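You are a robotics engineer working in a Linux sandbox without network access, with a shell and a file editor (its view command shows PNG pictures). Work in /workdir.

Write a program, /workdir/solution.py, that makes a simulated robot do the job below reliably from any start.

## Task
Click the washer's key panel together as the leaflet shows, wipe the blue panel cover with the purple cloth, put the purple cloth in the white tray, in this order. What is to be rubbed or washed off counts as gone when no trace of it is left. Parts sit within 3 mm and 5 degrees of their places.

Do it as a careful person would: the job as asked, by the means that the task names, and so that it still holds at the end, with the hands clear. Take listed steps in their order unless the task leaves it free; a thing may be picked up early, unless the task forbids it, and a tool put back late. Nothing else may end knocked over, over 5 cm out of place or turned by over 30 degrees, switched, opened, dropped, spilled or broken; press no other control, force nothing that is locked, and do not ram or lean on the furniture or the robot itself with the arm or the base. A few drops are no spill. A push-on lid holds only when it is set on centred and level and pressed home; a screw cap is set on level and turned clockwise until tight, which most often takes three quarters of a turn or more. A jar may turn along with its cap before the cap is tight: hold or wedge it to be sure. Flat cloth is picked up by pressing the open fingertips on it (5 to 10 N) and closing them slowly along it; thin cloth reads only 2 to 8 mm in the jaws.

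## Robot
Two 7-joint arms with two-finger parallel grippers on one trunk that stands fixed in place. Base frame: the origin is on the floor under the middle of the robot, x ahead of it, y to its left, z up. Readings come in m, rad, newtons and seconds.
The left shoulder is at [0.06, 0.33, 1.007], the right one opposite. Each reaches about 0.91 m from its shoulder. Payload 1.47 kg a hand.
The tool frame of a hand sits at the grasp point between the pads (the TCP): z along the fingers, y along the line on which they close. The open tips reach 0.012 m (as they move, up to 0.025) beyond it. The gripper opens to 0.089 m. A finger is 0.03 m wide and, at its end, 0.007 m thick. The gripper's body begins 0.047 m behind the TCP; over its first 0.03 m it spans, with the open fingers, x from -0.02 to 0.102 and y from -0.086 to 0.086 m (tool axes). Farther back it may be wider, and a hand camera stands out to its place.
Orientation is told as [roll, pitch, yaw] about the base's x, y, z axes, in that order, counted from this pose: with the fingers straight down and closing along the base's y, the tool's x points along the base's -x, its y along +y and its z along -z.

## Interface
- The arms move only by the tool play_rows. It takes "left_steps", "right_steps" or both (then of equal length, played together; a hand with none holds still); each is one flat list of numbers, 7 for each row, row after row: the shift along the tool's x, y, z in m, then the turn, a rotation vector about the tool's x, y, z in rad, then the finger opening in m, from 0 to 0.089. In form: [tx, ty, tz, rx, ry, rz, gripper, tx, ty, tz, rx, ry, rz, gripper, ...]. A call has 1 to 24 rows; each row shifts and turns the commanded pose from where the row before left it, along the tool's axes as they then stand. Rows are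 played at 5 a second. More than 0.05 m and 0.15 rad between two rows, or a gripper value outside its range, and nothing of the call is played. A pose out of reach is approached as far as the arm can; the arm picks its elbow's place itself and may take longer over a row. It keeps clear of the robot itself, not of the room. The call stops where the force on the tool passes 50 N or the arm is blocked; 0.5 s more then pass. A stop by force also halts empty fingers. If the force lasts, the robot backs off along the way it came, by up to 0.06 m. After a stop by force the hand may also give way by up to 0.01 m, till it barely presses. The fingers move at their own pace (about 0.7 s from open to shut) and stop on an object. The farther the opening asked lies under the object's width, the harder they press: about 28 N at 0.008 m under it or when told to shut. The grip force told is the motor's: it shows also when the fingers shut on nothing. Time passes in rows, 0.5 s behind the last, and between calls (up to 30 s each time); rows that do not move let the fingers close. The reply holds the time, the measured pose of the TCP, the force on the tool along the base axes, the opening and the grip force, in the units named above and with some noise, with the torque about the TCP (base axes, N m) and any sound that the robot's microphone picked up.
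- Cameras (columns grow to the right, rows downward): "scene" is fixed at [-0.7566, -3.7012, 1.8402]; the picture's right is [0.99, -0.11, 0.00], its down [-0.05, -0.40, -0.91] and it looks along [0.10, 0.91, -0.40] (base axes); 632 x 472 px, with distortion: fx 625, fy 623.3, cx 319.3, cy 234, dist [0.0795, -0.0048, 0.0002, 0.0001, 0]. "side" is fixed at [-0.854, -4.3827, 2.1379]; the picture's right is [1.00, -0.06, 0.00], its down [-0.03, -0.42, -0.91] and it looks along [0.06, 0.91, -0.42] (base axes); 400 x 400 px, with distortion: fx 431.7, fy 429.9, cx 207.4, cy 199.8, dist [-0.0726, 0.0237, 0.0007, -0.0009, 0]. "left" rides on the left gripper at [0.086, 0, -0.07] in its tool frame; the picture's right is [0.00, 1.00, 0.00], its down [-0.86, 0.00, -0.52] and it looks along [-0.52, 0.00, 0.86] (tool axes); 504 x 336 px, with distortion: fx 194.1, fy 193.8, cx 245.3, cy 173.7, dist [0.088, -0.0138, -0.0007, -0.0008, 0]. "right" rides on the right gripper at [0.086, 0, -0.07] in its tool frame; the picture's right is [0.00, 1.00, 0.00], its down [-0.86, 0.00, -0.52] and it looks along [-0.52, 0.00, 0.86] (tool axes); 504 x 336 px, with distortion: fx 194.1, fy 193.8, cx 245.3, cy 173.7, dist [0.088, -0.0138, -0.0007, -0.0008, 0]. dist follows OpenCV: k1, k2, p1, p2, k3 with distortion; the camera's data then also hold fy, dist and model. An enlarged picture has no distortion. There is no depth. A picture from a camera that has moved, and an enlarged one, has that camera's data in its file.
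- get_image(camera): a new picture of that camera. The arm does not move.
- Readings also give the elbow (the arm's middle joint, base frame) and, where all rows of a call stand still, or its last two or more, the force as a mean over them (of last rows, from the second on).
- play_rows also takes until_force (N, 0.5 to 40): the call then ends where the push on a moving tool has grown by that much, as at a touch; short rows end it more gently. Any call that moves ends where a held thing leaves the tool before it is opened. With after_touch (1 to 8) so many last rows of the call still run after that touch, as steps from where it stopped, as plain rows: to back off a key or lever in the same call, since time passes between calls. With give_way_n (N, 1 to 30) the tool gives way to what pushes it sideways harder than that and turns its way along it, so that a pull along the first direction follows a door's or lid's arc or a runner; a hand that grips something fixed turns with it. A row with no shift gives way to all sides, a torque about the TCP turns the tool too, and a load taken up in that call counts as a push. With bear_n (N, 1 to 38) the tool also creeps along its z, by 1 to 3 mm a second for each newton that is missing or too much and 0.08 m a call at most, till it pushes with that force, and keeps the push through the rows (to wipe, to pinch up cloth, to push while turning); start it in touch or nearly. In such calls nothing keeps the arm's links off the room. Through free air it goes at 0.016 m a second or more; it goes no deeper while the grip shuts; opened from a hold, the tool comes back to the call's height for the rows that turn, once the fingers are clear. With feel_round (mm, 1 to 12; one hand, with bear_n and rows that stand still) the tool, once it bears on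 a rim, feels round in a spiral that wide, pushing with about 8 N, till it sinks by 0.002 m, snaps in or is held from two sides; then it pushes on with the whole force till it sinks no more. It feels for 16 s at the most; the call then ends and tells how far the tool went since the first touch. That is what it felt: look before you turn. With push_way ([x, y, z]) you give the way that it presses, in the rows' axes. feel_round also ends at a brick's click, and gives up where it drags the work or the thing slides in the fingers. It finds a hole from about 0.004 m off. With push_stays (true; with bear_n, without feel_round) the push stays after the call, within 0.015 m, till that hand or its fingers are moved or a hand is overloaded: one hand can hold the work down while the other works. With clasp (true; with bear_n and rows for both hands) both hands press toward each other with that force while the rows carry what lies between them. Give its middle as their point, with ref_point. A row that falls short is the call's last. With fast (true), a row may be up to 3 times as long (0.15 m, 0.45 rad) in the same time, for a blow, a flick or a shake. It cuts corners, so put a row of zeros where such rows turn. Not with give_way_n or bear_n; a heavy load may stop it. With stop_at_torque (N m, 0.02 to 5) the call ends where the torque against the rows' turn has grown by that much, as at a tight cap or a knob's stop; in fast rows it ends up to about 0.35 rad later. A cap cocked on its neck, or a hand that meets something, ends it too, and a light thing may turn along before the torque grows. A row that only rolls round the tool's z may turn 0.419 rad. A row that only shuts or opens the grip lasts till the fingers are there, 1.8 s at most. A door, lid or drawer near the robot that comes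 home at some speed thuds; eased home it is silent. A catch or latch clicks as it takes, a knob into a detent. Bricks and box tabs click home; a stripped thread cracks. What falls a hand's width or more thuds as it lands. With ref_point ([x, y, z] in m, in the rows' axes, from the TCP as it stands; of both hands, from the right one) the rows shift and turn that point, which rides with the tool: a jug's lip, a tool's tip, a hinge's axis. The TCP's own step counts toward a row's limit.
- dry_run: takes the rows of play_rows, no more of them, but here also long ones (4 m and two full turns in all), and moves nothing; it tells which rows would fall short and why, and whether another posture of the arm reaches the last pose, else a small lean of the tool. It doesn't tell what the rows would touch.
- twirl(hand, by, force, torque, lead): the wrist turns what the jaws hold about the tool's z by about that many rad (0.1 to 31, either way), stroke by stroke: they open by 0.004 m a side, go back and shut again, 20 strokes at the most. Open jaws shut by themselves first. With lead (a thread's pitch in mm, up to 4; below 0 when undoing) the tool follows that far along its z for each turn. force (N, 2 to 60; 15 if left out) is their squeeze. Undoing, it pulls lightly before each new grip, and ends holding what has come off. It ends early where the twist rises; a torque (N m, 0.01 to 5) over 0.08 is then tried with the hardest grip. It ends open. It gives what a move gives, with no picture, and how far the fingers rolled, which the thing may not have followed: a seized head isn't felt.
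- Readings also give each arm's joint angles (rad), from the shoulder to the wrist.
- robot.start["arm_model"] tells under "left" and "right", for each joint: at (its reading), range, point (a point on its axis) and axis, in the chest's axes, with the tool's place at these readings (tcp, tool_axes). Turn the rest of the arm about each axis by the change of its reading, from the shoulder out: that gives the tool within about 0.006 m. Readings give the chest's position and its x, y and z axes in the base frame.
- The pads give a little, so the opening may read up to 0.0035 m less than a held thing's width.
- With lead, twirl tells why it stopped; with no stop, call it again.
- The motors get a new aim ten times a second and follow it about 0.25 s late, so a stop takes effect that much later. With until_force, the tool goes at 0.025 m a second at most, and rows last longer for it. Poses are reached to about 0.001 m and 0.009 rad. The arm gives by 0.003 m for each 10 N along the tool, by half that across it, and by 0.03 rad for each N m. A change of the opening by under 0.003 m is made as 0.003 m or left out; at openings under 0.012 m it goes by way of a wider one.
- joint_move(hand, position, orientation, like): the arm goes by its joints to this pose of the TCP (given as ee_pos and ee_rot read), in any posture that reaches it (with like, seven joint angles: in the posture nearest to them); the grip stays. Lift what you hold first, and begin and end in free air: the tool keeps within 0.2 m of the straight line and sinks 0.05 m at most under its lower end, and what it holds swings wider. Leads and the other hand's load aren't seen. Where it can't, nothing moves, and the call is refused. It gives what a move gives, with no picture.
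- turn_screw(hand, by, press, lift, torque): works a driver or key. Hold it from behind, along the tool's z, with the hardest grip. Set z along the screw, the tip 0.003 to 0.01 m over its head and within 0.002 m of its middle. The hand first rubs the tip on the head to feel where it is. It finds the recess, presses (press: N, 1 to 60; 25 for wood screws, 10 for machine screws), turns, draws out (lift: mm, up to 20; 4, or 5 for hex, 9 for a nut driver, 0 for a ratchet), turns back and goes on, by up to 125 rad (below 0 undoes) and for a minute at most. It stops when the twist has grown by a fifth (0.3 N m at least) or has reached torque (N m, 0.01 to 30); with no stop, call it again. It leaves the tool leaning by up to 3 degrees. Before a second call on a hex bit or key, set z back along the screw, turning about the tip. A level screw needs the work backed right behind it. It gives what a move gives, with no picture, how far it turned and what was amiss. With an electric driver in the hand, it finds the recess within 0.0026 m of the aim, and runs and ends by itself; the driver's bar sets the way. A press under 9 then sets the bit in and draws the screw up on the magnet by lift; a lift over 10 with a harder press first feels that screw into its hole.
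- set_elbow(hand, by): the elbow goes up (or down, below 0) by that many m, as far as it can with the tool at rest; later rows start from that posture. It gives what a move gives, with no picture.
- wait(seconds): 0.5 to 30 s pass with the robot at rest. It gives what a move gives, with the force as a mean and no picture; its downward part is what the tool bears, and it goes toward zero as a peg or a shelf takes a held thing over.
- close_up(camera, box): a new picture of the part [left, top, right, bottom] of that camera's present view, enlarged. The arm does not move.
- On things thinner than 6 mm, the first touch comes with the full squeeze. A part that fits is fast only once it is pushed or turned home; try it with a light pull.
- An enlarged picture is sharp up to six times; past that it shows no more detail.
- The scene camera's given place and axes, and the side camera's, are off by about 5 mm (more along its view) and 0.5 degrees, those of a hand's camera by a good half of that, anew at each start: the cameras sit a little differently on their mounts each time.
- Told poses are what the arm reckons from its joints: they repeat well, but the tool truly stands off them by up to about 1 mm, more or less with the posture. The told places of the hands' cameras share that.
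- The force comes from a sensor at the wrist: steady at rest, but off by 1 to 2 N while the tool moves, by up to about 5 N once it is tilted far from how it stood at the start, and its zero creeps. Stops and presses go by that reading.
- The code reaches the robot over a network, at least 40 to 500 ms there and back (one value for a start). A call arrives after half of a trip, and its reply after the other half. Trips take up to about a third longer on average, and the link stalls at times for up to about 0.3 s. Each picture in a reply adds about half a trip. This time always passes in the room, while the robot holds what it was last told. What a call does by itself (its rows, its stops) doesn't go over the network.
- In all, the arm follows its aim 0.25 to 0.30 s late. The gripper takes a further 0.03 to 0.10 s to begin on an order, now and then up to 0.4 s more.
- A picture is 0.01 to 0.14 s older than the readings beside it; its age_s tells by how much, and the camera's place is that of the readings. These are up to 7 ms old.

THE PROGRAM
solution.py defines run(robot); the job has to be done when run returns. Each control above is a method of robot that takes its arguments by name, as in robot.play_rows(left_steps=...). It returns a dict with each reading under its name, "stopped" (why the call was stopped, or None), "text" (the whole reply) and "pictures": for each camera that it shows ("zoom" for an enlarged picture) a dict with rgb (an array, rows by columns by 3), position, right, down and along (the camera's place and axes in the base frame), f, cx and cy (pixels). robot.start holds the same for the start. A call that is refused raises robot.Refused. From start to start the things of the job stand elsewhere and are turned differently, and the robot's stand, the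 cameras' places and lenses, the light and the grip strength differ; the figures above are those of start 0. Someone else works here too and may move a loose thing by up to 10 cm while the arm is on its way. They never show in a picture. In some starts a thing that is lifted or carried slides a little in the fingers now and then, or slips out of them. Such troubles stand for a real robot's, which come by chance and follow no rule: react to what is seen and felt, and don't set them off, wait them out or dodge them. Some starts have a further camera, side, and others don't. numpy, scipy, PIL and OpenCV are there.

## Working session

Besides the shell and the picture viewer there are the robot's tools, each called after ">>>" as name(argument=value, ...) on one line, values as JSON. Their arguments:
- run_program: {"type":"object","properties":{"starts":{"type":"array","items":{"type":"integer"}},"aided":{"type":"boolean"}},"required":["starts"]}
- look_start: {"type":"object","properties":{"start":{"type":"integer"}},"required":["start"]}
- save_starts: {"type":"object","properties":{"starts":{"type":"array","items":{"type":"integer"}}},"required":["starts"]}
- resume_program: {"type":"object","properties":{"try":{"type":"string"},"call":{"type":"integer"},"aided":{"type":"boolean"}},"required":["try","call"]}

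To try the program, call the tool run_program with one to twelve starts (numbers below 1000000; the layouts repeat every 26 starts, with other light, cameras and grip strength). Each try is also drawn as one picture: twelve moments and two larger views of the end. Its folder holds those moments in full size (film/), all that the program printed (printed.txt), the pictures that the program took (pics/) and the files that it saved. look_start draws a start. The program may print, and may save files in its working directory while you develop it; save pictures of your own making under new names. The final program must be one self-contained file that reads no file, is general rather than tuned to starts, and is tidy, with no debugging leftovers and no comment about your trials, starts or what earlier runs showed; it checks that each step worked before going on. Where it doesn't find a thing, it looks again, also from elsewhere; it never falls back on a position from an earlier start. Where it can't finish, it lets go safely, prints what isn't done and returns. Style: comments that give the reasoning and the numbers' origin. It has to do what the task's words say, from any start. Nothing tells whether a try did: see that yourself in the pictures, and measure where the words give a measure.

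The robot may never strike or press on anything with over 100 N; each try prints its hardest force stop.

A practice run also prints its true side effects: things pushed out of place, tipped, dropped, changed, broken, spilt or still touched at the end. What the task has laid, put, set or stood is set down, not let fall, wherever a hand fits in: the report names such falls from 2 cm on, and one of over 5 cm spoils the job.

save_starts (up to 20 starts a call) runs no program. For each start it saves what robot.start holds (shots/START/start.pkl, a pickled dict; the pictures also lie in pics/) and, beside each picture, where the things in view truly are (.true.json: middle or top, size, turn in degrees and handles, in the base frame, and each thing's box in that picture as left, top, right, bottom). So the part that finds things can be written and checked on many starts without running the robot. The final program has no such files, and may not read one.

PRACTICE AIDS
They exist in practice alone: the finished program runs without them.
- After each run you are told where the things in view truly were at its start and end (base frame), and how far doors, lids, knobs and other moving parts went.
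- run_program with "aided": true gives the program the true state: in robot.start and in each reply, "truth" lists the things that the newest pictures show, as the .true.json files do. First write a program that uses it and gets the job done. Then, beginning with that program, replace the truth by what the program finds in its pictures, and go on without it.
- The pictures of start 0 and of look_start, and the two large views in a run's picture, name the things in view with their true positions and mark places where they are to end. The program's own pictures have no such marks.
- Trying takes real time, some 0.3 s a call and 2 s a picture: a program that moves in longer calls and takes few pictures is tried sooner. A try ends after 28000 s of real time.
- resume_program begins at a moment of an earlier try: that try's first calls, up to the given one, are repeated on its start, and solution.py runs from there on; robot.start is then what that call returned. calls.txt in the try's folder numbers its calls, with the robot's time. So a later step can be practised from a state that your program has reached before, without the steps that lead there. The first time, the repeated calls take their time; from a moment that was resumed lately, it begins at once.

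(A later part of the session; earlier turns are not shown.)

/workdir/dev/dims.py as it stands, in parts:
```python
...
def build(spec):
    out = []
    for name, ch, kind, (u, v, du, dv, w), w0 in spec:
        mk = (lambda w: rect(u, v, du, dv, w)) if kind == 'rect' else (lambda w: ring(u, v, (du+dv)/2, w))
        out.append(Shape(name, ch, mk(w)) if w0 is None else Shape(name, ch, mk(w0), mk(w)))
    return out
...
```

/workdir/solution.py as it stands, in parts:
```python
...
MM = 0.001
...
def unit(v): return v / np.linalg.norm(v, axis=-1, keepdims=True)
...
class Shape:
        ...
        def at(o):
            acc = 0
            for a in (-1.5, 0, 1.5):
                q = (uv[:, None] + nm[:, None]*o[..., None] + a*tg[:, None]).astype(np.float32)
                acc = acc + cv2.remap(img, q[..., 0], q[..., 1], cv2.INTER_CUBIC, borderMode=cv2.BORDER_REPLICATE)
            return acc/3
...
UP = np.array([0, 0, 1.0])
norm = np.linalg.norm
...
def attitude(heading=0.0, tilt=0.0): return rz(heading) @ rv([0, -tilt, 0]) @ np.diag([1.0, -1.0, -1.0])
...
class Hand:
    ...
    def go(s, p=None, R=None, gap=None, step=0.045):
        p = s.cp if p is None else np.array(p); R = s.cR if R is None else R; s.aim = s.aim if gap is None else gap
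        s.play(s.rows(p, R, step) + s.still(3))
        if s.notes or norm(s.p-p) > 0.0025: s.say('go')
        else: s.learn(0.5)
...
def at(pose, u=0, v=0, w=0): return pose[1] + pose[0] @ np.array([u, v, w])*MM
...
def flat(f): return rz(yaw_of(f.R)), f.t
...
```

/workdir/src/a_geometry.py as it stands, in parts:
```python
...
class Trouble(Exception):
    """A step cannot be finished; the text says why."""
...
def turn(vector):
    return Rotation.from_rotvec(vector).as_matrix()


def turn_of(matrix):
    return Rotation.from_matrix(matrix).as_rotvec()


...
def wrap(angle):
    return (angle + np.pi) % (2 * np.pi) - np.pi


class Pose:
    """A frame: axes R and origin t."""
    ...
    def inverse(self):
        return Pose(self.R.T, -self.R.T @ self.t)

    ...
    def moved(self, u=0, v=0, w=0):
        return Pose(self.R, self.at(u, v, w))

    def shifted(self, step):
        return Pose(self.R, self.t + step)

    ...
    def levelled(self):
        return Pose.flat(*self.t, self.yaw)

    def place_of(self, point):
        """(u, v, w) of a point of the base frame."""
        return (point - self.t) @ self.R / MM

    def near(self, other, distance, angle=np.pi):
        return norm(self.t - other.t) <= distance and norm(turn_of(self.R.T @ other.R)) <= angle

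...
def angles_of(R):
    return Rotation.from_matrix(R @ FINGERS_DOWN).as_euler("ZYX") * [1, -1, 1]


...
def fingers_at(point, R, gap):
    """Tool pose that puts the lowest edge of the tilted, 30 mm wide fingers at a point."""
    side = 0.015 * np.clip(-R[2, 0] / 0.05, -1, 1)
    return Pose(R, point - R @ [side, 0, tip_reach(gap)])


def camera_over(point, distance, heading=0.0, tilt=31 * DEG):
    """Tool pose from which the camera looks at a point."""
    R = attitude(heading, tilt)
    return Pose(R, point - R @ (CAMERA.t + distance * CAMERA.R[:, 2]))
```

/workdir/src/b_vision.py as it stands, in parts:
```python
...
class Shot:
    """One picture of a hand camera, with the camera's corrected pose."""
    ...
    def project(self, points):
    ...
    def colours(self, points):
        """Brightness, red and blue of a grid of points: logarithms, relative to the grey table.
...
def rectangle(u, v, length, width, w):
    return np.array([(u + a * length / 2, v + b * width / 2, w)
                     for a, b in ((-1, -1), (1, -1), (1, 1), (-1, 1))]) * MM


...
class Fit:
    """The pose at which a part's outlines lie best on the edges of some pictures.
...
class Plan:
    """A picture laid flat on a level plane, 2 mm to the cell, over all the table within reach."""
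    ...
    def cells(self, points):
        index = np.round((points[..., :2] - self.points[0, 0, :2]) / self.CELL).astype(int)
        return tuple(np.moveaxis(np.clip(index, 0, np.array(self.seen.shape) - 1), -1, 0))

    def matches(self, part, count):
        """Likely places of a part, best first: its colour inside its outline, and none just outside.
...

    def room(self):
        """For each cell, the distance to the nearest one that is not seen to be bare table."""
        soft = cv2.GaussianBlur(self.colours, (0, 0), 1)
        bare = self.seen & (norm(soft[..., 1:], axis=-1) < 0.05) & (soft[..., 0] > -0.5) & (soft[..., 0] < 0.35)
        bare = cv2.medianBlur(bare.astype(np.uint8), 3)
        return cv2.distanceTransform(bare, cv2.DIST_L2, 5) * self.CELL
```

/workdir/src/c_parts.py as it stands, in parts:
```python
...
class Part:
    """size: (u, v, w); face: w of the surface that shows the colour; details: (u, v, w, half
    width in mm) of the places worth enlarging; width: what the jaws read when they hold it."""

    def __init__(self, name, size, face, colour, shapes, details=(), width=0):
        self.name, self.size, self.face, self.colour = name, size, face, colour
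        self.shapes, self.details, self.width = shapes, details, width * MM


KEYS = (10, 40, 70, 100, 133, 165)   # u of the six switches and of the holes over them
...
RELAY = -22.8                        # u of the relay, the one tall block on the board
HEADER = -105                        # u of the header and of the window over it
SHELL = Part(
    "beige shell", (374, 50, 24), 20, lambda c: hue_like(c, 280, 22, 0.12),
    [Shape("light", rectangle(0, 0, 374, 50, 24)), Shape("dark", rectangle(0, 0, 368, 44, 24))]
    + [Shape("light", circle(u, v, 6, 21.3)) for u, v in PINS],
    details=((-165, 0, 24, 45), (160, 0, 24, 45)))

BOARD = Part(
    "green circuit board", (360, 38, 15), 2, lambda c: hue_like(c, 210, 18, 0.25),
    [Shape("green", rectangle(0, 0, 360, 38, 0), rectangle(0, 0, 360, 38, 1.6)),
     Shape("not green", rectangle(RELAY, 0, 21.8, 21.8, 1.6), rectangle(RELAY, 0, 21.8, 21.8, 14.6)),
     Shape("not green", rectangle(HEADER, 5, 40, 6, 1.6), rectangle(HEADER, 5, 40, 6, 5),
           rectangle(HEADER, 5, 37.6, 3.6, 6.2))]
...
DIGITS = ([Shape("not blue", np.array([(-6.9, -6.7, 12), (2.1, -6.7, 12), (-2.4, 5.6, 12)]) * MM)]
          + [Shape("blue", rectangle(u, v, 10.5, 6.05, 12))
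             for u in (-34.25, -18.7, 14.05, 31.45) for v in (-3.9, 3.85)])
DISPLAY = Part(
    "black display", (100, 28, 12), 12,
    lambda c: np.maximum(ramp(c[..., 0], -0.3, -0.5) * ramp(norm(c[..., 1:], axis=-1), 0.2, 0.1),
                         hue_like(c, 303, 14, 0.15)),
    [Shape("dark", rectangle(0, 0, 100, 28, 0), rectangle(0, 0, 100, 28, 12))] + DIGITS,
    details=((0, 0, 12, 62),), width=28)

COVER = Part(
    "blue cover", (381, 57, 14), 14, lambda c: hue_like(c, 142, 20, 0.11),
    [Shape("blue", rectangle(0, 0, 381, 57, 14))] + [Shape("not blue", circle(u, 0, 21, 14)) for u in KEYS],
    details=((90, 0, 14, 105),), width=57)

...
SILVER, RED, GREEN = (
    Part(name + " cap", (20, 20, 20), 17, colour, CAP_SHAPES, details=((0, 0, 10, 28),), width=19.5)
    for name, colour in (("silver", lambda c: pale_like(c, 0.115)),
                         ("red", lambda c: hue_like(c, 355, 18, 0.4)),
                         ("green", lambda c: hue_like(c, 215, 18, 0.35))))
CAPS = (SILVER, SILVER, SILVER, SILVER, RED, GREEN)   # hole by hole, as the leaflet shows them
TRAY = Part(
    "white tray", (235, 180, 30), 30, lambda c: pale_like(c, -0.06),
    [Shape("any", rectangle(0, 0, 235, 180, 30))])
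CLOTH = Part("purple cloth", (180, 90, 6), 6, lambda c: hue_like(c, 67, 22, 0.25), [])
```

View /workdir/pics/a.png

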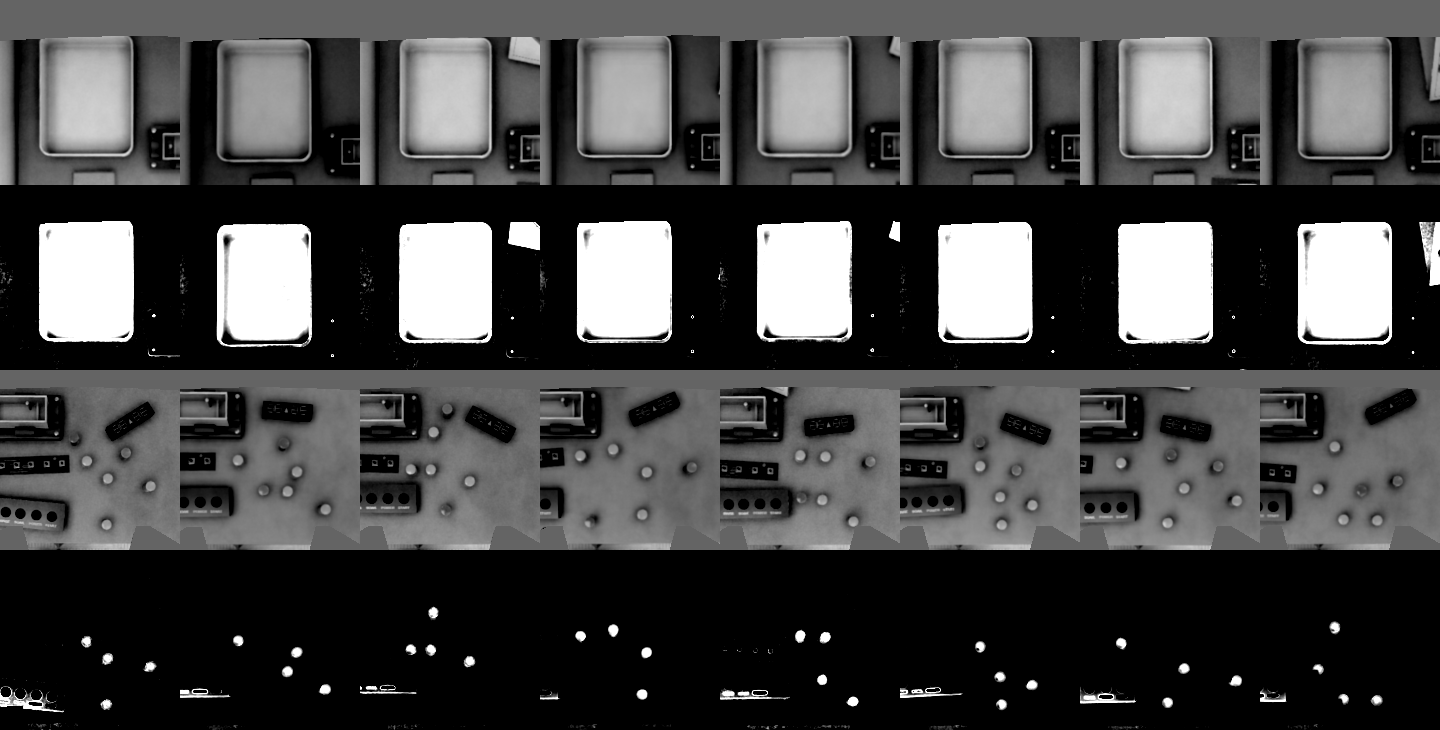

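```bash
cd /workdir; for r in 011 012 013; do echo == $r; cut -c1-230 runs/${r}_start1/printed.txt | tail -32; done; sed -n 1,12p dev/kin.py | cut -c1-200
```

```text
== 011
 [-0.   -0.   -0.   -0.   -0.   -0.   -0.11 -0.11 -0.11 -0.   -0.11 -0.11 -0.11 -0.11 -0.  ]
 [ 0.01  0.01  0.01  0.01  0.01  0.01  0.05  0.05  0.05  0.01 -0.05 -0.15  0.27  0.11  0.01]]
hop 0.004 0.002
[[ 0.3   0.2   0.3   0.6   0.3   0.2   0.5   0.6   0.7   0.8   0.5   0.8  -0.1   0.    0.9 ]
 [ 0.6   0.3   0.8   0.4   0.5   0.6   0.9   0.9   0.6   0.7   0.9   0.9   0.6   0.5   0.8 ]
 [-0.1   0.2   0.2  -0.2  -0.1   0.1   0.    0.5   0.3   0.3   0.4   0.3   0.2   0.4   0.3 ]
 [-0.11 -0.11 -0.11 -0.11 -0.11 -0.11 -0.11 -0.11 -0.11 -0.11 -0.11 -0.11 -0.11 -0.11 -0.11]
 [-0.   -0.   -0.   -0.   -0.   -0.   -0.   -0.   -0.   -0.   -0.   -0.   -0.11 -0.11 -0.11]
 [ 0.01  0.01  0.01  0.01  0.01  0.01  0.01  0.01  0.01  0.01 -0.09 -0.19  0.27  0.17  0.05]]
time: 240.1
left_ee_pos: [0.7559, 0.1558, 0.8403]
left_ee_rot: [-0.002, 0.351, 1.571]
left_wrist_force: [0.0, -0.5, -0.3]
left_mean force: [-0.03, -0.63, -0.2]
left_torque: [0.06, -0.01, 0.0]
left_finger_gap: 0.0888
left_grasp_force: 0.1
left_joint angles: [0.314, 1.058, -0.386, 0.869, 0.717, 1.281, -1.67]
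left_elbow: [0.332, 0.2629, 1.1081]
right_ee_pos: [0.5007, -0.3004, 0.9496]
right_ee_rot: [-0.003, 0.262, -3.135]
right_wrist_force: [-0.2, 0.1, 0.3]
right_mean force: [-0.29, 0.09, 0.27]
right_torque: [-0.03, 0.0, -0.02]
right_finger_gap: 0.0451
right_grasp_force: 0.1
right_joint angles: [-0.19, -0.251, 0.255, 2.433, 0.079, 0.691, 0.003]
right_elbow: [0.039, -0.313, 1.3031]
left joints allow a turn about the tool's z of: [1.396, -4.712]
chest position: [-0.0001, -0.0002, 1.007]
chest axes: [[1.0, 0.0, 0.0], [0.0, 1.0, 0.0], [0.0, 0.0, 1.0]]
head pan, tilt: [0.122, 0.822]
== 012
  [press 5] t=171.8 p=[755.6 147.5 789.7] dc=[-0.  -0.1  1.1] dr=[0. 0. 0.] gap=0.0 F=[-0.5  0.   2.2] T=[ 0.06 -0.01  0.01] 
  [press 10] t=173.6 p=[755.1 147.6 789.4] dc=[ 2.2 -0.9  8.3] dr=[-0.1 -0.5 -0.1] gap=0.0 F=[-0.2 -0.4  9.5] T=[ 0.09 -0.01  0.01] 
  [press 15] t=175.2 p=[754.9 147.7 789.3] dc=[ 3.8 -1.3 13.4] dr=[-0.1 -1.1 -0.1] gap=0.0 F=[ 0.6 -0.9 13.7] T=[ 0.11 -0.03  0.02] 
  [press 20] t=176.9 p=[754.8 147.7 789.1] dc=[ 5.3 -1.4 18.9] dr=[-0.1 -1.2 -0.1] gap=0.0 F=[-1.5 -0.1 20.9] T=[0.18 0.02 0.01] 
  [press 25] t=178.5 p=[754.6 147.7 789.1] dc=[ 7.3 -1.9 23.1] dr=[-0.1 -1.7 -0.1] gap=0.0 F=[ 0.  -0.5 24.5] T=[ 0.16 -0.02  0.01] 
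  [eased] t=180.9 p=[754.7 147.6 789.7] dc=[-0.5  0.1 -0.1] dr=[0. 0. 0.] gap=0.0 F=[-0.6 -0.3  0.9] T=[ 0.05 -0.01  0.01] 
   TRUE [('green circui', [0.761, 0.05, 0.767], -90.0, 0, [0.76, 0.775]), ('black displa', [0.681, 0.028, 0.746], -90.0, 0, [0.74, 0.752])]
disp [-108.01   -2.66   14.62] [-0.11 -0.33 -0.04] 0.1641025641025641
shell [758.77  47.63 750.73] [ -0.09  -0.13 -90.04] 0.9670588235294117
cover [570.35  48.67 739.61] [ -0.07  -0.06 -86.17] 0.8502673796791443
cover [570.58  48.51 740.49] [  0.08  -0.1  -86.23] 0.8964757709251101
  [down] t=197.3 p=[568.2  78.4 764.8] dc=[-0.2 -0.3  0.1] dr=[-0. -0.  0.] gap=0.0752 F=[ 0.1 -0.6 -0.2] T=[ 0.06 -0.01  0.  ] 
  [grip] t=198.9 p=[568.5  78.6 766.6] dc=[ 0.1 -0.1  1.9] dr=[-0.2 -0.  -0.1] gap=0.0573 F=[ 0.4 -0.3  3. ] T=[-0.3  -0.03 -0.13] 
  [lift] t=201.3 p=[568.4  78.4 825.3] dc=[ 0.  -0.3  0.6] dr=[0.1 0.  0. ] gap=0.0573 F=[-0.2 -0.5 -1.2] T=[ 0.07 -0.05  0.02] 
hc expected [ 0.74 -0.2  15.52] [ 0.25 -0.11 -0.23] seen [ 1.15 -0.35 15.3 ] [ 0.93 -0.55 -0.26] 0.87 534
hc expected [ 0.93  0.14 -0.26] [ 0.18  0.14 -0.  ] seen [ 0.83 -0.05  0.46] [-0.31  0.41 -0.01] 0.84 513
hc expected [ 0.21 -0.72 -0.23] [-0.41  0.01 -0.07] seen [ 0.05 -0.79 -0.17] [-0.32 -0.   -0.01] 0.84 513
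hc expected [ 0.05 -0.2   0.03] [ 0.28 -0.    0.05] seen [ 0.15  0.01 -0.2 ] [0.17 0.06 0.05] 0.83 506
   TRUE [('blue panel c', [0.76, 0.049, 0.787], -90.0, 0, [0.78, 0.795]), ('beige panel ', [0.761, 0.049, 0.764], -90.0, 0, [0.752, 0.776])]
  [touch] t=213.6 p=[759.7  77.9 792.7] dc=[0. 0. 0.] dr=[0. 0. 0.] gap=0.0573 F=[ 0.  -0.4  0.1] T=[ 0.03 -0.02  0.01] ['stopped in row 10']
    cover [ 0.1   0.81 16.17] [ 0.17 -0.05  0.05]
   TRUE [('blue panel c', [0.76, 0.049, 0.773], -90.0, 0, [0.766, 0.78]), ('beige panel ', [0.76, 0.049, 0.764], -90.0, 0, [0.752, 0.776])]
  [press 5] t=216.6 p=[758.7  78.2 792.4] dc=[ 0.6 -0.3  4.8] dr=[-0.1 -0.1 -0.1] gap=0.0573 F=[ 1.2 -1.3  4.6] T=[0.05 0.12 0.01] 
  [press 10] t=218.2 p=[758.4  78.3 792.4] dc=[ 1.3 -0.3  9.7] dr=[-0.1 -0.1 -0. ] gap=0.0573 F=[ 1.1 -1.   9.9] T=[0.12 0.26 0.  ] 
  [press 15] t=219.8 p=[758.3  78.4 792.3] dc=[ 2.1 -0.5 14.3] dr=[-0.1 -0.2  0. ] gap=0.0573 F=[ 0.9 -0.5 14.2] T=[ 0.12  0.37 -0.02] 
  [press 20] t=221.4 p=[758.7  78.5 791. ] dc=[ 3.7 -1.1 18.5] dr=[-0.3 -0.5  0.1] gap=0.0573 F=[ 1.4 -0.9 17.7] T=[ 0.    0.39 -0.01] ['heard: snap']
  [press 25] t=223.2 p=[758.6  78.6 790.6] dc=[ 5.  -1.6 25. ] dr=[-0.6 -1.   0.1] gap=0.0573 F=[-0.5 -0.4 24.7] T=[-0.05  0.34  0.  ] 
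  [eased] t=225.6 p=[760.3  78.  791.4] dc=[-1.   0.6  1. ] dr=[-0.5 -0.1 -0.1] gap=0.0573 F=[-3.   2.   2.2] T=[-0.27 -0.11  0.  ] 
    cover [ 0.2   1.43 15.11] [ 0.27 -0.51 -0.01]
   TRUE [('blue panel c', [0.761, 0.049, 0.773], -90.0, 1, [0.765, 0.78]), ('beige panel ', [0.761, 0.049, 0.764], -90.0, 1, [0.752, 0.777])]
cover [ 0.13  0.23 13.93] [-0.04 -0.12 -0.  ] 0.7392102846648301
   TRUE [('blue panel c', [0.761, 0.049, 0.772], -90.0, 0, [0.765, 0.779]), ('beige panel ', [0.761, 0.049, 0.764], -90.0, 0, [0.752, 0.776])]
== 013
shell [757.97  46.9  752.36] [  0.02  -0.08 -90.09] 0.9780405405405406
board [757.49  47.88 760.65] [  0.03   0.01 -90.01] 0.723404255319149
disp [662.96  -1.18 740.08] [  0.11  -0.01 -90.09] 0.7012195121951219
  [down] t=142.2 p=[663.   -2.9 774.2] dc=[ 0.  -0.3  0.1] dr=[-0.1 -0.1  0.1] gap=0.0451 F=[-0.1 -0.3 -0.3] T=[ 0.03 -0.02  0.01] 
  [grip] t=144.0 p=[663.1  -2.9 774.4] dc=[ 0.1 -0.3  0.3] dr=[-0.1 -0.1  0.1] gap=0.028 F=[ 0.  -0.3  0. ] T=[ 0.   -0.02  0.  ] 
   in hand [-0.15 -0.38  0.43] [ 0.94  0.03 -0.43] 0.81
   in hand [-0.17 -0.29  0.51] [ 0.9   0.02 -0.41] 0.81
   in hand [-0.19 -0.32  0.43] [ 0.81  0.04 -0.41] 0.81
hd expected [0.46 0.45 8.33] [0.   0.   0.01] seen [ 0.63 -0.2   8.79] [-0.68 -0.15 -0.35] 0.71 514
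hd expected [-0.07 -0.22 -0.21] [ 0.13  0.2  -0.17] seen [-0.15 -0.22 -0.01] [ 0.28  0.33 -0.2 ] 0.71 514
  [touch] t=165.8 p=[758.  151.3 798.4] dc=[0. 0. 0.] dr=[0. 0. 0.] gap=0.028 F=[-0.1  0.1  0. ] T=[ 0.01 -0.01  0.02] ['stopped in row 10']
    disp [-105.25    0.15    4.09] [ 0.22  0.33 -0.31]
   TRUE [('green circui', [0.759, 0.05, 0.768], -90.0, 0, [0.76, 0.775]), ('black displa', [0.759, 0.154, 0.77], -90.0, 1, [0.763, 0.777])]
  [open] t=167.4 p=[758.3 151.2 798.8] dc=[ 0.3 -0.1  0.4] dr=[-0.  -0.   0.1] gap=0.028 F=[ 0.  -0.2  1.5] T=[0.02 0.03 0.01] 
  [up] t=169.8 p=[758.1 151.1 810.4] dc=[ 0.1 -0.2  0. ] dr=[-0.  -0.   0.1] gap=0.028 F=[-0.2 -0.5 -0.4] T=[ 0.05 -0.04  0.01] 
   TRUE [('green circui', [0.759, 0.05, 0.767], -90.0, 0, [0.76, 0.775]), ('black displa', [0.759, 0.155, 0.77], -90.0, 0, [0.764, 0.776])]
disp [-105.12    1.16    3.45] [ 3.95 -0.68 -0.23] 0.5544794188861986
  [touch] t=175.4 p=[757.5 147.  803.9] dc=[0. 0. 0.] dr=[0. 0. 0.] gap=0.0 F=[-0.2 -0.5  0.6] T=[0.07 0.   0.01] ['stopped in row 8 ']
  [press 5] t=178.2 p=[757.5 147.3 803.8] dc=[ 1.6 -0.1  4.8] dr=[-0.1 -0.5  0.1] gap=0.0 F=[ 0.5 -1.   5. ] T=[ 0.08 -0.04  0.01] 
  [press 10] t=179.8 p=[757.3 147.3 803.6] dc=[ 2.7 -0.3  9.5] dr=[-0.1 -0.8  0.1] gap=0.0 F=[ 0.2 -0.6 10.2] T=[ 0.09 -0.02  0.01] 
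  [press 15] t=181.4 p=[757.2 147.3 803.5] dc=[ 4.1 -0.7 14.2] dr=[-0.1 -1.   0.1] gap=0.0 F=[-0.3 -0.4 14.1] T=[0.13 0.   0.02] 
  [press 20] t=183.2 p=[757.2 147.2 802.4] dc=[ 6.2 -1.5 19.2] dr=[-0.  -1.2  0.1] gap=0.0 F=[ 0.7 -1.1 18.8] T=[ 0.15 -0.02  0.02] ['heard: snap']
  [press 25] t=185.0 p=[757.2 147.1 802.3] dc=[ 7.8 -1.8 25.2] dr=[-0.1 -1.4  0. ] gap=0.0 F=[-1.5 -0.2 25.9] T=[0.2  0.06 0.02] 
  [eased] t=187.4 p=[757.1 147.2 802.7] dc=[0.3 0.2 1.2] dr=[0.2 0.2 0.1] gap=0.0 F=[ 0.8 -0.3  2.1] T=[ 0.08 -0.04  0.01] 
   TRUE [('green circui', [0.759, 0.05, 0.767], -90.0, 0, [0.76, 0.775]), ('black displa', [0.759, 0.155, 0.769], -90.0, 0, [0.762, 0.775])]
disp [-105.14    0.72    2.29] [ 4.55 -0.48 -0.07] 0.5460048426150121
import numpy as np, pickle
from scipy.spatial.transform import Rotation as Rot
from scipy.optimize import least_squares
R0 = np.diag([-1.0, 1.0, -1.0])
def rot(roll=0., pitch=0., yaw=0.):
    return Rot.from_euler('xyz', [roll, pitch, yaw]).as_matrix() @ R0
class Kin:
    def __init__(s, start, side):
        m = start['arm_model'][side]
        s.at = np.array(m['at']); s.rng = np.array(m['range']); s.pt = np.array(m['point']) + np.array(start['chest position'])
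        s.ax = np.array(m['axis']); s.ax /= np.linalg.norm(s.ax, axis=1)[:, None]
        s.tcp = np.array(m['tcp']) + np.array(start['chest position']); s.R = np.array(m['tool_axes']).T
```

```bash
cd /workdir; python - <<'E'
p='src/c_parts.py'; s=open(p).read()
s=s.replace('''"""size: (u, v, w); face: w of the surface that shows the colour; details: (u, v, w, half
    width in mm) of the places worth enlarging; width: what the jaws read when they hold it."""''','''"""size: (u, v, w); face: w of the surface that shows the colour; details: the places
    worth enlarging; width: what the jaws read when they hold it."""''')
s=s.replace("details=((-165, 0, 24, 45), (160, 0, 24, 45)))","details=[rectangle(u, 0, 90, 64, 24) for u in (-155, 155)])")
s=s.replace("details=((0, 0, 12, 62),)","details=[rectangle(0, 0, 120, 50, 12)]")
s=s.replace("details=((90, 0, 14, 105),)","details=[rectangle(90, 0, 215, 75, 14)]")
s=s.replace("details=((0, 0, 10, 28),)","details=[rectangle(0, 0, 50, 50, 10)]")
open(p,'w').write(s)
E
cat > src/d_hand.py <<'E'


# ---------------------------------------------------------------------------------- the hands

class Grip:
    """How a hand takes a part: the tool's attitude in the part's frame, the point (u, v, w) for
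    the fingers' lowest edge, and the opening (mm) on the way down and for letting go."""

    def __init__(self, heading, tilt, point, opening, release=None):
        self.R, self.point = attitude(heading * DEG, tilt * DEG), np.array(point, float)
        self.opening, self.release = opening * MM, (release or opening) * MM

    def tool(self, part, pose):
        return pose @ fingers_at(self.point * MM, self.R, part.width)

    def stance(self, part, pose):
        """60 mm higher and a little back, the camera sees the part past the fingers. The arm
        stands nearly as it will for the grip, so its errors are the same for both."""
        tool = self.tool(part, pose)
        return tool.shifted(0.06 * UP - 0.025 * unit(tool.R[:, 0] * [1, 1, 0]))


class Hand:
    """One arm with its gripper, its wrist sensor and its camera."""

    def __init__(self, robot, side):
        self.robot, self.side = robot, side
        self.outward = 1 if side == "left" else -1
        self.shoulder = np.array(robot.start["chest position"]) + [0.06, 0.33 * self.outward, 0]
        self.mount, self.tint = Pose(), np.zeros(3)
        self.table = 0.74       # a usual table's height, for the first look; then measured
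        self.part = None        # what the hand holds ...
        self.held = Pose()      # ... how that sits in the tool's frame ...
        self.origin = Pose()    # ... and the tool's pose when it took it
        self.snaps = 0
        self.read(robot.start)
        self.aim, self.opening = self.pose, WIDE_OPEN

    def read(self, reply):
        turned = Rotation.from_euler("xyz", reply[self.side + "_ee_rot"]).as_matrix()
        self.pose = Pose(turned @ np.diag([-1.0, 1.0, -1.0]), reply[self.side + "_ee_pos"])
        self.gap = reply[self.side + "_finger_gap"]
        self.force = np.array(reply[self.side + "_wrist_force"])
        self.stopped = reply["stopped"]
        self.snaps += any("snap" in line for line in reply["text"].split("\n") if line.startswith("heard"))

    # ---- moving

    def spare_reach(self, tool):
        """How far the arm is from being stretched out at a pose; below 0, do not go there.

        From the arm's model: the wrist is 0.247 m behind the TCP, and comes at most 0.649 m from
        the upper arm's root, which swings round the shoulder at 0.076 m. The last joint turns
        the hand about 135 degrees either way from straight ahead.
        """
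        x, y, z = tool.t - 0.247 * tool.R[:, 2] - self.shoulder
        if abs(angles_of(tool.R)[0]) > 132 * DEG:
            return -1.0
        return 0.645 - np.hypot(y, np.hypot(x, z) - 0.076)

    def rows(self, *poses, step=0.045, rest=3):
        """Rows from the present aim through some poses, halting at each so no corner is cut.

        Heading, tilt and lean change evenly, so the hand never turns round the back.
        """
        rows, last = [], self.aim
        for goal in poses:
            start, first = last, angles_of(last.R)
            change = angles_of(goal.R) - first
            count = int(np.ceil(max(norm(goal.t - start.t) / step, np.abs(change).sum() / 0.14) - 1e-6))
            for share in np.arange(1, count + 1) / max(count, 1):
                pose = Pose(attitude(*(first + share * change)), start.t + share * (goal.t - start.t))
                rows.append([*last.R.T @ (pose.t - last.t), *turn_of(last.R.T @ pose.R), self.opening])
                last = pose
            rows += self.still(1 if count and rest else 0)
        return rows + self.still(max(rest - 1, 0))

    def still(self, count):
        return [[0, 0, 0, 0, 0, 0, self.opening]] * count

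    def play(self, rows, **options):
        """Play rows; False if they were stopped. Raises Trouble when what was held is gone."""
        for first in range(0, len(rows), 24):
            batch = np.array(rows[first:first + 24], float)
            self.read(self.robot.play_rows(**{self.side + "_steps": batch.ravel().tolist()}, **options))
            for row in batch:
                self.aim = self.aim @ Pose(turn(row[3:6]), row[:3])
            if self.stopped:
                self.aim = self.pose   # a stop also sets the robot's aim to where the hand is
                break
        if self.part and not self.holds(self.part):
            name, self.part = self.part.name, None
            raise Trouble(f"the {name} slipped out of the fingers")
        return not self.stopped

    def move(self, *poses, step=0.045):
        """Move through free air, and make sure of having arrived."""
        if not self.play(self.rows(*poses, step=step)):
            if "left the tool" not in self.stopped or not self.play(self.rows(poses[-1], step=step)):
                raise Trouble(f"the {self.side} arm was stopped: {self.stopped}")
        miss = self.pose.t - self.aim.t
        if norm(miss) > 6 * MM:
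            self.aim = self.pose
            raise Trouble(f"the {self.side} arm cannot get where it should")
        # Readings are rounded and the joints stick a little: trust aim and reading by halves.
        self.aim = Pose(turn(turn_of(self.pose.R @ self.aim.R.T) / 2) @ self.aim.R, self.aim.t + miss / 2)

    def nudge(self, goal):
        """Steps under 1 mm or 0.4 degrees are lost in the joints' friction: go by a detour."""
        self.move(goal.turned(np.array([1, 1, 2]) * DEG).shifted(6 * MM * UP), goal)

    def rise(self, height, step=0.015):
        self.move(self.aim.shifted(height * UP), step=step)

    def travel(self, goal, opening=WIDE_OPEN):
        """Go with empty fingers, over all that stands on the table: the finished panel is 48 mm
        high, and the tips are up to 30 mm under the TCP."""
        def high(pose):
            return pose.shifted(UP * max(0, self.table + 0.085 - pose.t[2]))

        if not high(self.aim).near(self.aim, 5 * MM):
            self.move(high(self.aim), step=0.02)
        self.opening = opening
        self.move(high(goal), goal)

    def park(self):
        self.travel(Pose(attitude(0, 15 * DEG), (0.5, 0.3 * self.outward, self.table + 0.21)))

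    def face_forward(self):
        """Roll the hand so that its camera is on the far side, the way its last joint allows."""
        model = self.robot.start["arm_model"][self.side]
        sense = np.sign(np.dot(model["axis"][6], model["tool_axes"][2]))
        joint = self.robot.start[self.side + "_joint angles"][6]
        heading = angles_of(self.pose.R)[0]
        roll = min((heading, heading - np.copysign(2 * np.pi, heading)), key=lambda a: abs(joint + sense * a))
        self.play([[0, 0, 0, 0, 0, roll / 10, self.opening]] * 10 + self.still(2))

    # ---- feeling

    def touch(self, depth, newtons=3, step=0.002, way=-UP):
        """Advance until something pushes back; True if it did."""
        for _ in range(2):
            goal = self.aim.shifted(way * depth)
            if self.play(self.rows(goal, step=step, rest=0), until_force=newtons):
                return False
            if "left the tool" not in self.stopped:
                break
            depth = (goal.t - self.pose.t) @ way
        return True

    def give(self):
        """How the arm yields to a force at the tool (m/N), as measured by pressing on the table.

        It is soft this far out, and a push from below also bends it outward.
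        """
        out = (self.pose.t - self.shoulder) * [1, 1, 0]
        softness, out = (norm(out) / 0.72) ** 1.3 * MM, unit(out)
        axes = np.array([out, np.cross(UP, out), UP])
        return softness * axes.T @ np.array([[0.6, 0, 0.33], [0, 0.7, 0], [0.33, 0, 0.97]]) @ axes

    def bear(self, newtons, zero):
        """Change the aim so that the hand presses straight down with this force."""
        missing = UP * newtons - (self.force - zero)
        self.play(self.rows(self.aim.shifted(-self.give() @ missing), step=0.003))

    def click(self, levels):
        """From a light touch, press harder step by step till it snaps; then ease off."""
        self.play(self.still(3))
        zero, height, before = self.force, self.pose.t[2], self.snaps
        for newtons in levels:
            self.bear(newtons, zero)
            # The catches take within 2 mm: far more means that something else is yielding.
            if self.snaps > before or height - self.pose.t[2] > 5 * MM:
                break
        self.bear(0, zero)

    def wiggle(self, radius, twist=0.0):
        """Rub the held part round in a widening spiral with 3 N, so that it drops into its seat."""
        centre = self.aim.shifted(-self.give() @ UP * 3)
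        rows, last = [], self.aim
        for a in np.linspace(0, 5 * np.pi, 21):
            share = a / (5 * np.pi)
            pose = Pose(turn(UP * twist * share * np.sin(1.6 * a)) @ centre.R,
                        centre.t + radius * share * np.array([np.cos(a), np.sin(a), 0]))
            rows.append([*last.R.T @ (pose.t - last.t), *turn_of(last.R.T @ pose.R), self.opening])
            last = pose
        if self.play(rows + self.still(2)):
            self.play(self.rows(self.pose))   # aim at where it has come to rest: that ends the push

    # ---- holding

    def jaws(self, opening):
        self.opening = opening
        self.play(self.still(4))

    def holds(self, part):
        if part is CLOTH:
            return 1.5 * MM < self.gap < 20 * MM
        return abs(self.gap - part.width) < 3 * MM

    def take(self, part, pose, grip):
        """Come down round a part, feeling for anything in the way, and close on it."""
        tool, up = grip.tool(part, pose), pose.R[:, 2]
        self.opening = grip.opening
        self.move(tool.shifted(0.024 * up))
        if self.touch(0.024, 4, 0.004, -up) and (self.pose.t - tool.t) @ up > 3 * MM:
            raise Trouble(f"the fingers met something on the way to the {part.name}")
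        self.play(self.still(2))
        self.held, self.origin = self.pose.inverse() @ pose, self.pose
        self.jaws(0)
        if not self.holds(part):
            self.jaws(grip.opening)
            raise Trouble(f"the jaws did not close on the {part.name}")
        self.part = part

    def holding(self):
        return self.pose @ self.held

    def tool_for(self, goal):
        """The tool pose that brings the held part to a pose."""
        return goal @ self.held.inverse()

    def release(self, opening):
        self.part = None
        self.jaws(opening)

    def withdraw(self):
        """After a mishap: put what is still held back where it was, and get clear."""
        try:
            if self.part:
                top = max(self.aim.t[2], self.origin.t[2]) + 0.02
                self.move(*(pose.shifted(UP * (top - pose.t[2])) for pose in (self.aim, self.origin)), step=0.02)
                self.touch(top - self.origin.t[2] + 0.005, step=0.003)
        except Trouble as trouble:
            print(trouble)
        if self.part:
            self.release(self.gap + 10 * MM)
        if self.pose.t[2] < self.table + 0.08:
            self.play(self.rows(self.aim.shifted(UP * (self.table + 0.085 - self.aim.t[2])), step=0.01))

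    # ---- looking

    def look(self, *regions):
        """A wide picture, and an enlarged one of each region (points in the base frame)."""
        picture = self.robot.get_image(camera=self.side)["pictures"][self.side]
        shots = [Shot(picture, self.gap, self.mount, self.tint)]
        size = np.array(shots[0].rgb.shape[1::-1])
        for region in regions:
            pixels = np.clip(shots[0].project(region), 0, size)
            half = np.maximum(np.ptp(pixels, axis=0) / 2, size / 12)   # sharp up to six times
            middle = np.clip((pixels.min(0) + pixels.max(0)) / 2, half, size - half)
            box = [int(value) for value in (*middle - half, *middle + half)]
            picture = self.robot.close_up(camera=self.side, box=box)["pictures"]["zoom"]
            shots.append(Shot(picture, self.gap, self.mount, self.tint))
        return shots

    def look_at(self, part, pose, *more):
        return self.look(*(pose.carry(detail) for detail in part.details), *more)
E
cat > src/e_find.py <<'E'


# ---------------------------------------------------------------------------- finding the parts

# How far a pose may be off (mm along u, v, w; degrees about them).
ON_TABLE = (10, 10, 2, 0.25, 0.25, 3)
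ANYHOW = (10, 10, 10, 4, 4, 4)
# Points of the table that a hand looks at from 0.32 m, one after the other, till it finds a
# thing. Each picture takes in about 0.75 m by 0.4 m; y counts outward on that hand's side.
SURVEYS = {"left": ((0.62, 0.08), (0.72, 0.26), (0.62, -0.1), (0.76, 0.05), (0.56, 0.28)),
           "right": ((0.63, 0.23), (0.66, 0.0), (0.75, 0.2), (0.6, 0.42), (0.56, -0.12))}


def survey(hand):
    for x, y in SURVEYS[hand.side]:
        hand.travel(camera_over(np.array([x, y * hand.outward, hand.table]), 0.32))
        shot = hand.look()[0]
        if not hand.tint.any():
            plan = Plan(shot, hand.table)
            hand.tint = shot.tint = np.median(plan.colours[plan.seen], 0)   # most of it is table
        yield shot


def sight(part, shot, base, count=2):
    """Rough poses of a part that may lie flat at some height, best first."""
    places = Plan(shot, base + part.face * MM).matches(part, count + 2)
    return [pose.moved(w=-part.face) for score, pose in places if score > 0.3][:count]


def both_ways(pose):
    return pose, pose.turned(UP * np.pi)


def refine(part, start, shots, table):
    """Fit a part from a rough pose. If it is seen to lie on the table, the table levels it."""
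    fit = Fit(part.shapes, start, shots, ANYHOW, (8, 5, 3, 1.5, 0.8))
    if fit.pose.slant < 5 * DEG and abs(fit.pose.t[2] - table) < 6 * MM:
        level = Fit(part.shapes, Pose.flat(*fit.pose.t[:2], table, fit.pose.yaw), shots, ON_TABLE, (3, 1.5, 0.8))
        if level.count > 0.93 * fit.count:
            level.pose = level.pose.levelled()
            return level
    return fit


def search(part, shots, table):
    """The best fit of a part anywhere in the pictures: on the table, on the jig, on the shell."""
    best = None
    for height in (0, 20, 36):
        for rough in sight(part, shots[0], table + height * MM):
            for start in both_ways(rough):
                fit = refine(part, start, shots, table)
                if best is None or (fit.sure, fit.count) > (best.sure, best.count):
                    best = fit
        if best and best.sure:
            break
    return best


def find(hand, part, stance, guess=None):
    """Measure a part from close by; stance(pose) tells from where.

    If it is not where it was last seen, look round the table for it, and come close again.
    """
    def leads():
        if guess:
            yield guess
        for shot in survey(hand):
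            fit = search(part, [shot], hand.table)
            if fit and fit.share > 0.4:
                yield fit.pose

    for lead in leads():
        for _ in range(3):
            if hand.spare_reach(stance(lead)) < -4 * MM:
                break
            hand.travel(stance(lead))
            shots = hand.look_at(part, lead)
            fit = refine(part, lead, shots, hand.table)
            if not fit.sure:
                fit = search(part, shots, hand.table)
            if not (fit and fit.sure):
                break
            if fit.pose.near(lead, 12 * MM, 8 * DEG):
                return fit.pose
            lead = fit.pose
    raise Trouble(f"the {part.name} is not to be found within the {hand.side} hand's reach")


def from_above(part, distance):
    return lambda pose: camera_over(pose.at(w=part.size[2]), distance)


def calibrate(hand):
    """Find the camera's true place on the hand (it is told up to 8 mm wrong) and the table's
    height, from five views of the cover: its outline and six holes fix its pose well."""
    cover = next((fit.pose for shot in survey(hand) for fit in [search(COVER, [shot], hand.table)]
                  if fit and fit.sure), None)
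    if not cover:
        raise Trouble("the blue cover is not to be seen")
    spot = 60 if hand.side == "left" else 130   # among the holes, toward this arm
    hand.mount, sightings = Pose(), []
    for heading, tilt in ((0, 31), (-80, 31), (0, 0), (80, 31), (0, 45)):
        views = (camera_over(cover.at(spot, 0, 14), 0.2, heading * DEG, less * DEG) for less in range(tilt, -11, -10))
        view = next((view for view in views if hand.spare_reach(view) > 0.01), None)
        if view:
            hand.travel(view)
            shots = hand.look_at(COVER, cover)
            fit = Fit(COVER.shapes, cover, shots, ANYHOW, (10, 6, 3, 1.5, 0.8))
            if not fit.sure:
                fit = search(COVER, shots, hand.table)
                fit = fit and Fit(COVER.shapes, fit.pose, shots, ANYHOW, (1.5, 0.8))
            if fit and fit.sure:
                sightings.append((shots[0].told, fit))
    if len(sightings) < 4:
        raise Trouble("the cover was not seen from enough sides")
    mount, cover, miss = camera_mount(sightings)
    if miss > 5:
        raise Trouble("the views of the cover do not agree")
    hand.mount, hand.table = mount, cover.t[2]
    hand.park()


def find_in_hand(hand, shapes, grip, shots, reaches):
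    """Correct how the held part sits. Between the pads it can only slide, or turn about the line
    on which they close; if it is not where it was, those ways are tried."""
    across = np.abs(grip.R[:, 1]).round()
    along = np.cross(across, UP)
    slack = np.r_[4 - 3 * across, 1.2 + 2 * across]
    expected, best = hand.holding(), None
    changes = [(a, b, c) for a in (0, -4, 4, -9, 9) for b in (0, -3, -7, 3) for c in (0, -4, 4)]
    for tip, drop, slide in sorted(changes, key=norm):
        start = expected.turned(across * tip * DEG, grip.point).moved(*(drop * UP + slide * along))
        fit = Fit(shapes, start, shots, slack, reaches, grip.point)
        if best is None or fit.share > best.share:
            best = fit
        if best.sure and best.share > 0.68:
            break
    if not best.sure:
        raise Trouble(f"the {hand.part.name} is not seen in the fingers as it should be")
    hand.held = hand.pose.inverse() @ best.pose
E
cat > src/f_job.py <<'E'


# ------------------------------------------------------------------------------------ the job

# The board is thin and fits the shell closely, so it is carried by its relay.
BOARD_GRIP = Grip(90, 15, (RELAY, -12.5, 3.6), 30)
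# The fingers go into the shell with the display: 28 + 2 * 7 of 44 mm leave them 1 mm to open.
DISPLAY_GRIP = Grip(0, 20, (-5, 0, 7), 45, release=28.6)
# Tilted along the cover, the left hand reaches the shell and its camera sees the holes.
COVER_GRIP = Grip(0, 30, (-35, 0, 2), 75)
# 27 degrees bring the first hole within the right hand's reach. Next to a fitted cap there are
# 10 mm for a finger.
CAP_GRIP = Grip(0, 27, (-4, 0, 8.5), 32, release=22.5)

# Heights of the undersides when home: w of the shell, of the board, of the shell, of the cover.
BOARD_SEAT, DISPLAY_SEAT, COVER_SEAT, CAP_SEAT = 8.5, 2, 13.5, 3


def lower_into_seat(hand, grip, shapes, hover, entered, reaches=(5, 3, 1.5, 0.8)):
    """Line the held part up at the hover pose and lower it till it is `entered` mm under it.

    The fits have about 0.6 mm of play. A part that stops short stands on a rim or a pin: it is
    rubbed round till it drops in, and else lifted and lined up anew.
    """
    part = hand.part
    ends = np.array([(-0.5, 0, 0), (0.5, 0, 0)]) * part.size[0] * MM

    def sunk():
        return -hover.place_of(hand.holding().t)[2]

    for _ in range(3):
        for looks in range(4):
            find_in_hand(hand, shapes, grip, hand.look_at(part, hand.holding()), reaches)
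            off = hand.holding().carry(ends) - hover.carry(ends)
            if looks == 3 or norm(off[:, :2], axis=1).max() < 0.7 * MM and abs(off[:, 2]).max() < 1.5 * MM:
                break
            if norm(turn_of(hand.tool_for(hover).R.T @ (hover.R @ grip.R))) > 8 * DEG:
                raise Trouble(f"the {part.name} has turned in the fingers")
            hand.nudge(hand.tool_for(hover))
        hand.touch((entered + 8) * MM)
        if sunk() < entered:
            hand.wiggle(2 * MM, 0.5 * DEG)
            hand.touch((entered + 8 - sunk()) * MM)
        if sunk() >= entered:
            return
        hand.rise(sunk() * MM, 0.004)
    raise Trouble(f"the {part.name} does not go into its seat")


def carry(hand, *goals):
    """Lift the held part straight to the height of the first goal, and take it through them."""
    tools = [hand.tool_for(goal) for goal in goals]
    hand.move(hand.aim.shifted(UP * max(tools[0].t[2] - hand.aim.t[2], 0.012)), *tools, step=0.02)


def free_spot(hand, spots, half_length, half_width):
    """Of some (pose, merit) pairs, the best one with bare table under a rectangle round it."""
    middle = np.mean([pose.t for pose, _ in spots], 0)
    hand.travel(camera_over(middle, 0.3))
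    plan = Plan(hand.look()[0], hand.table)
    room = plan.room()
    u, v = np.meshgrid(np.linspace(-1, 1, 21) * half_length, np.linspace(-1, 1, 13) * half_width)
    patch = np.column_stack([u.ravel(), v.ravel(), 0 * u.ravel()]) * MM

    def merit(spot):
        clear = room[plan.cells(spot[0].carry(patch))]
        return spot[1] + min(clear.min(), 0.012) - (clear == 0).mean()

    return max(spots, key=merit)[0]


class Job:
    def __init__(self, robot):
        self.left, self.right = Hand(robot, "left"), Hand(robot, "right")
        self.shell = self.board = self.cover = None
        self.display = None          # where the display was last put
        self.clicked = set()         # what has been heard to snap

    def insist(self, step, *args):
        """Do a step. Each one begins by looking, so after a mishap it can simply start over."""
        for tries_left in range(7, -1, -1):
            try:
                return step(*args)
            except (Trouble, self.left.robot.Refused) as trouble:
                for hand in (self.left, self.right):
                    hand.withdraw()
                if not tries_left:
                    raise Trouble(trouble)
                print(f"  {trouble}: once more")

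    def prepare(self):
        for hand in (self.left, self.right):
            hand.face_forward()
        self.insist(self.right.park)
        for hand in (self.left, self.right):
            self.insist(calibrate, hand)

    def measure_shell(self):
        """The shell has a millimetre of play in its jig, so it is measured anew for each part."""
        self.shell = find(self.left, SHELL, from_above(SHELL, 0.18), self.shell).levelled()

    # ---- the board

    def fit_board(self):
        hand = self.left
        self.measure_shell()
        seat = self.shell.moved(w=BOARD_SEAT)
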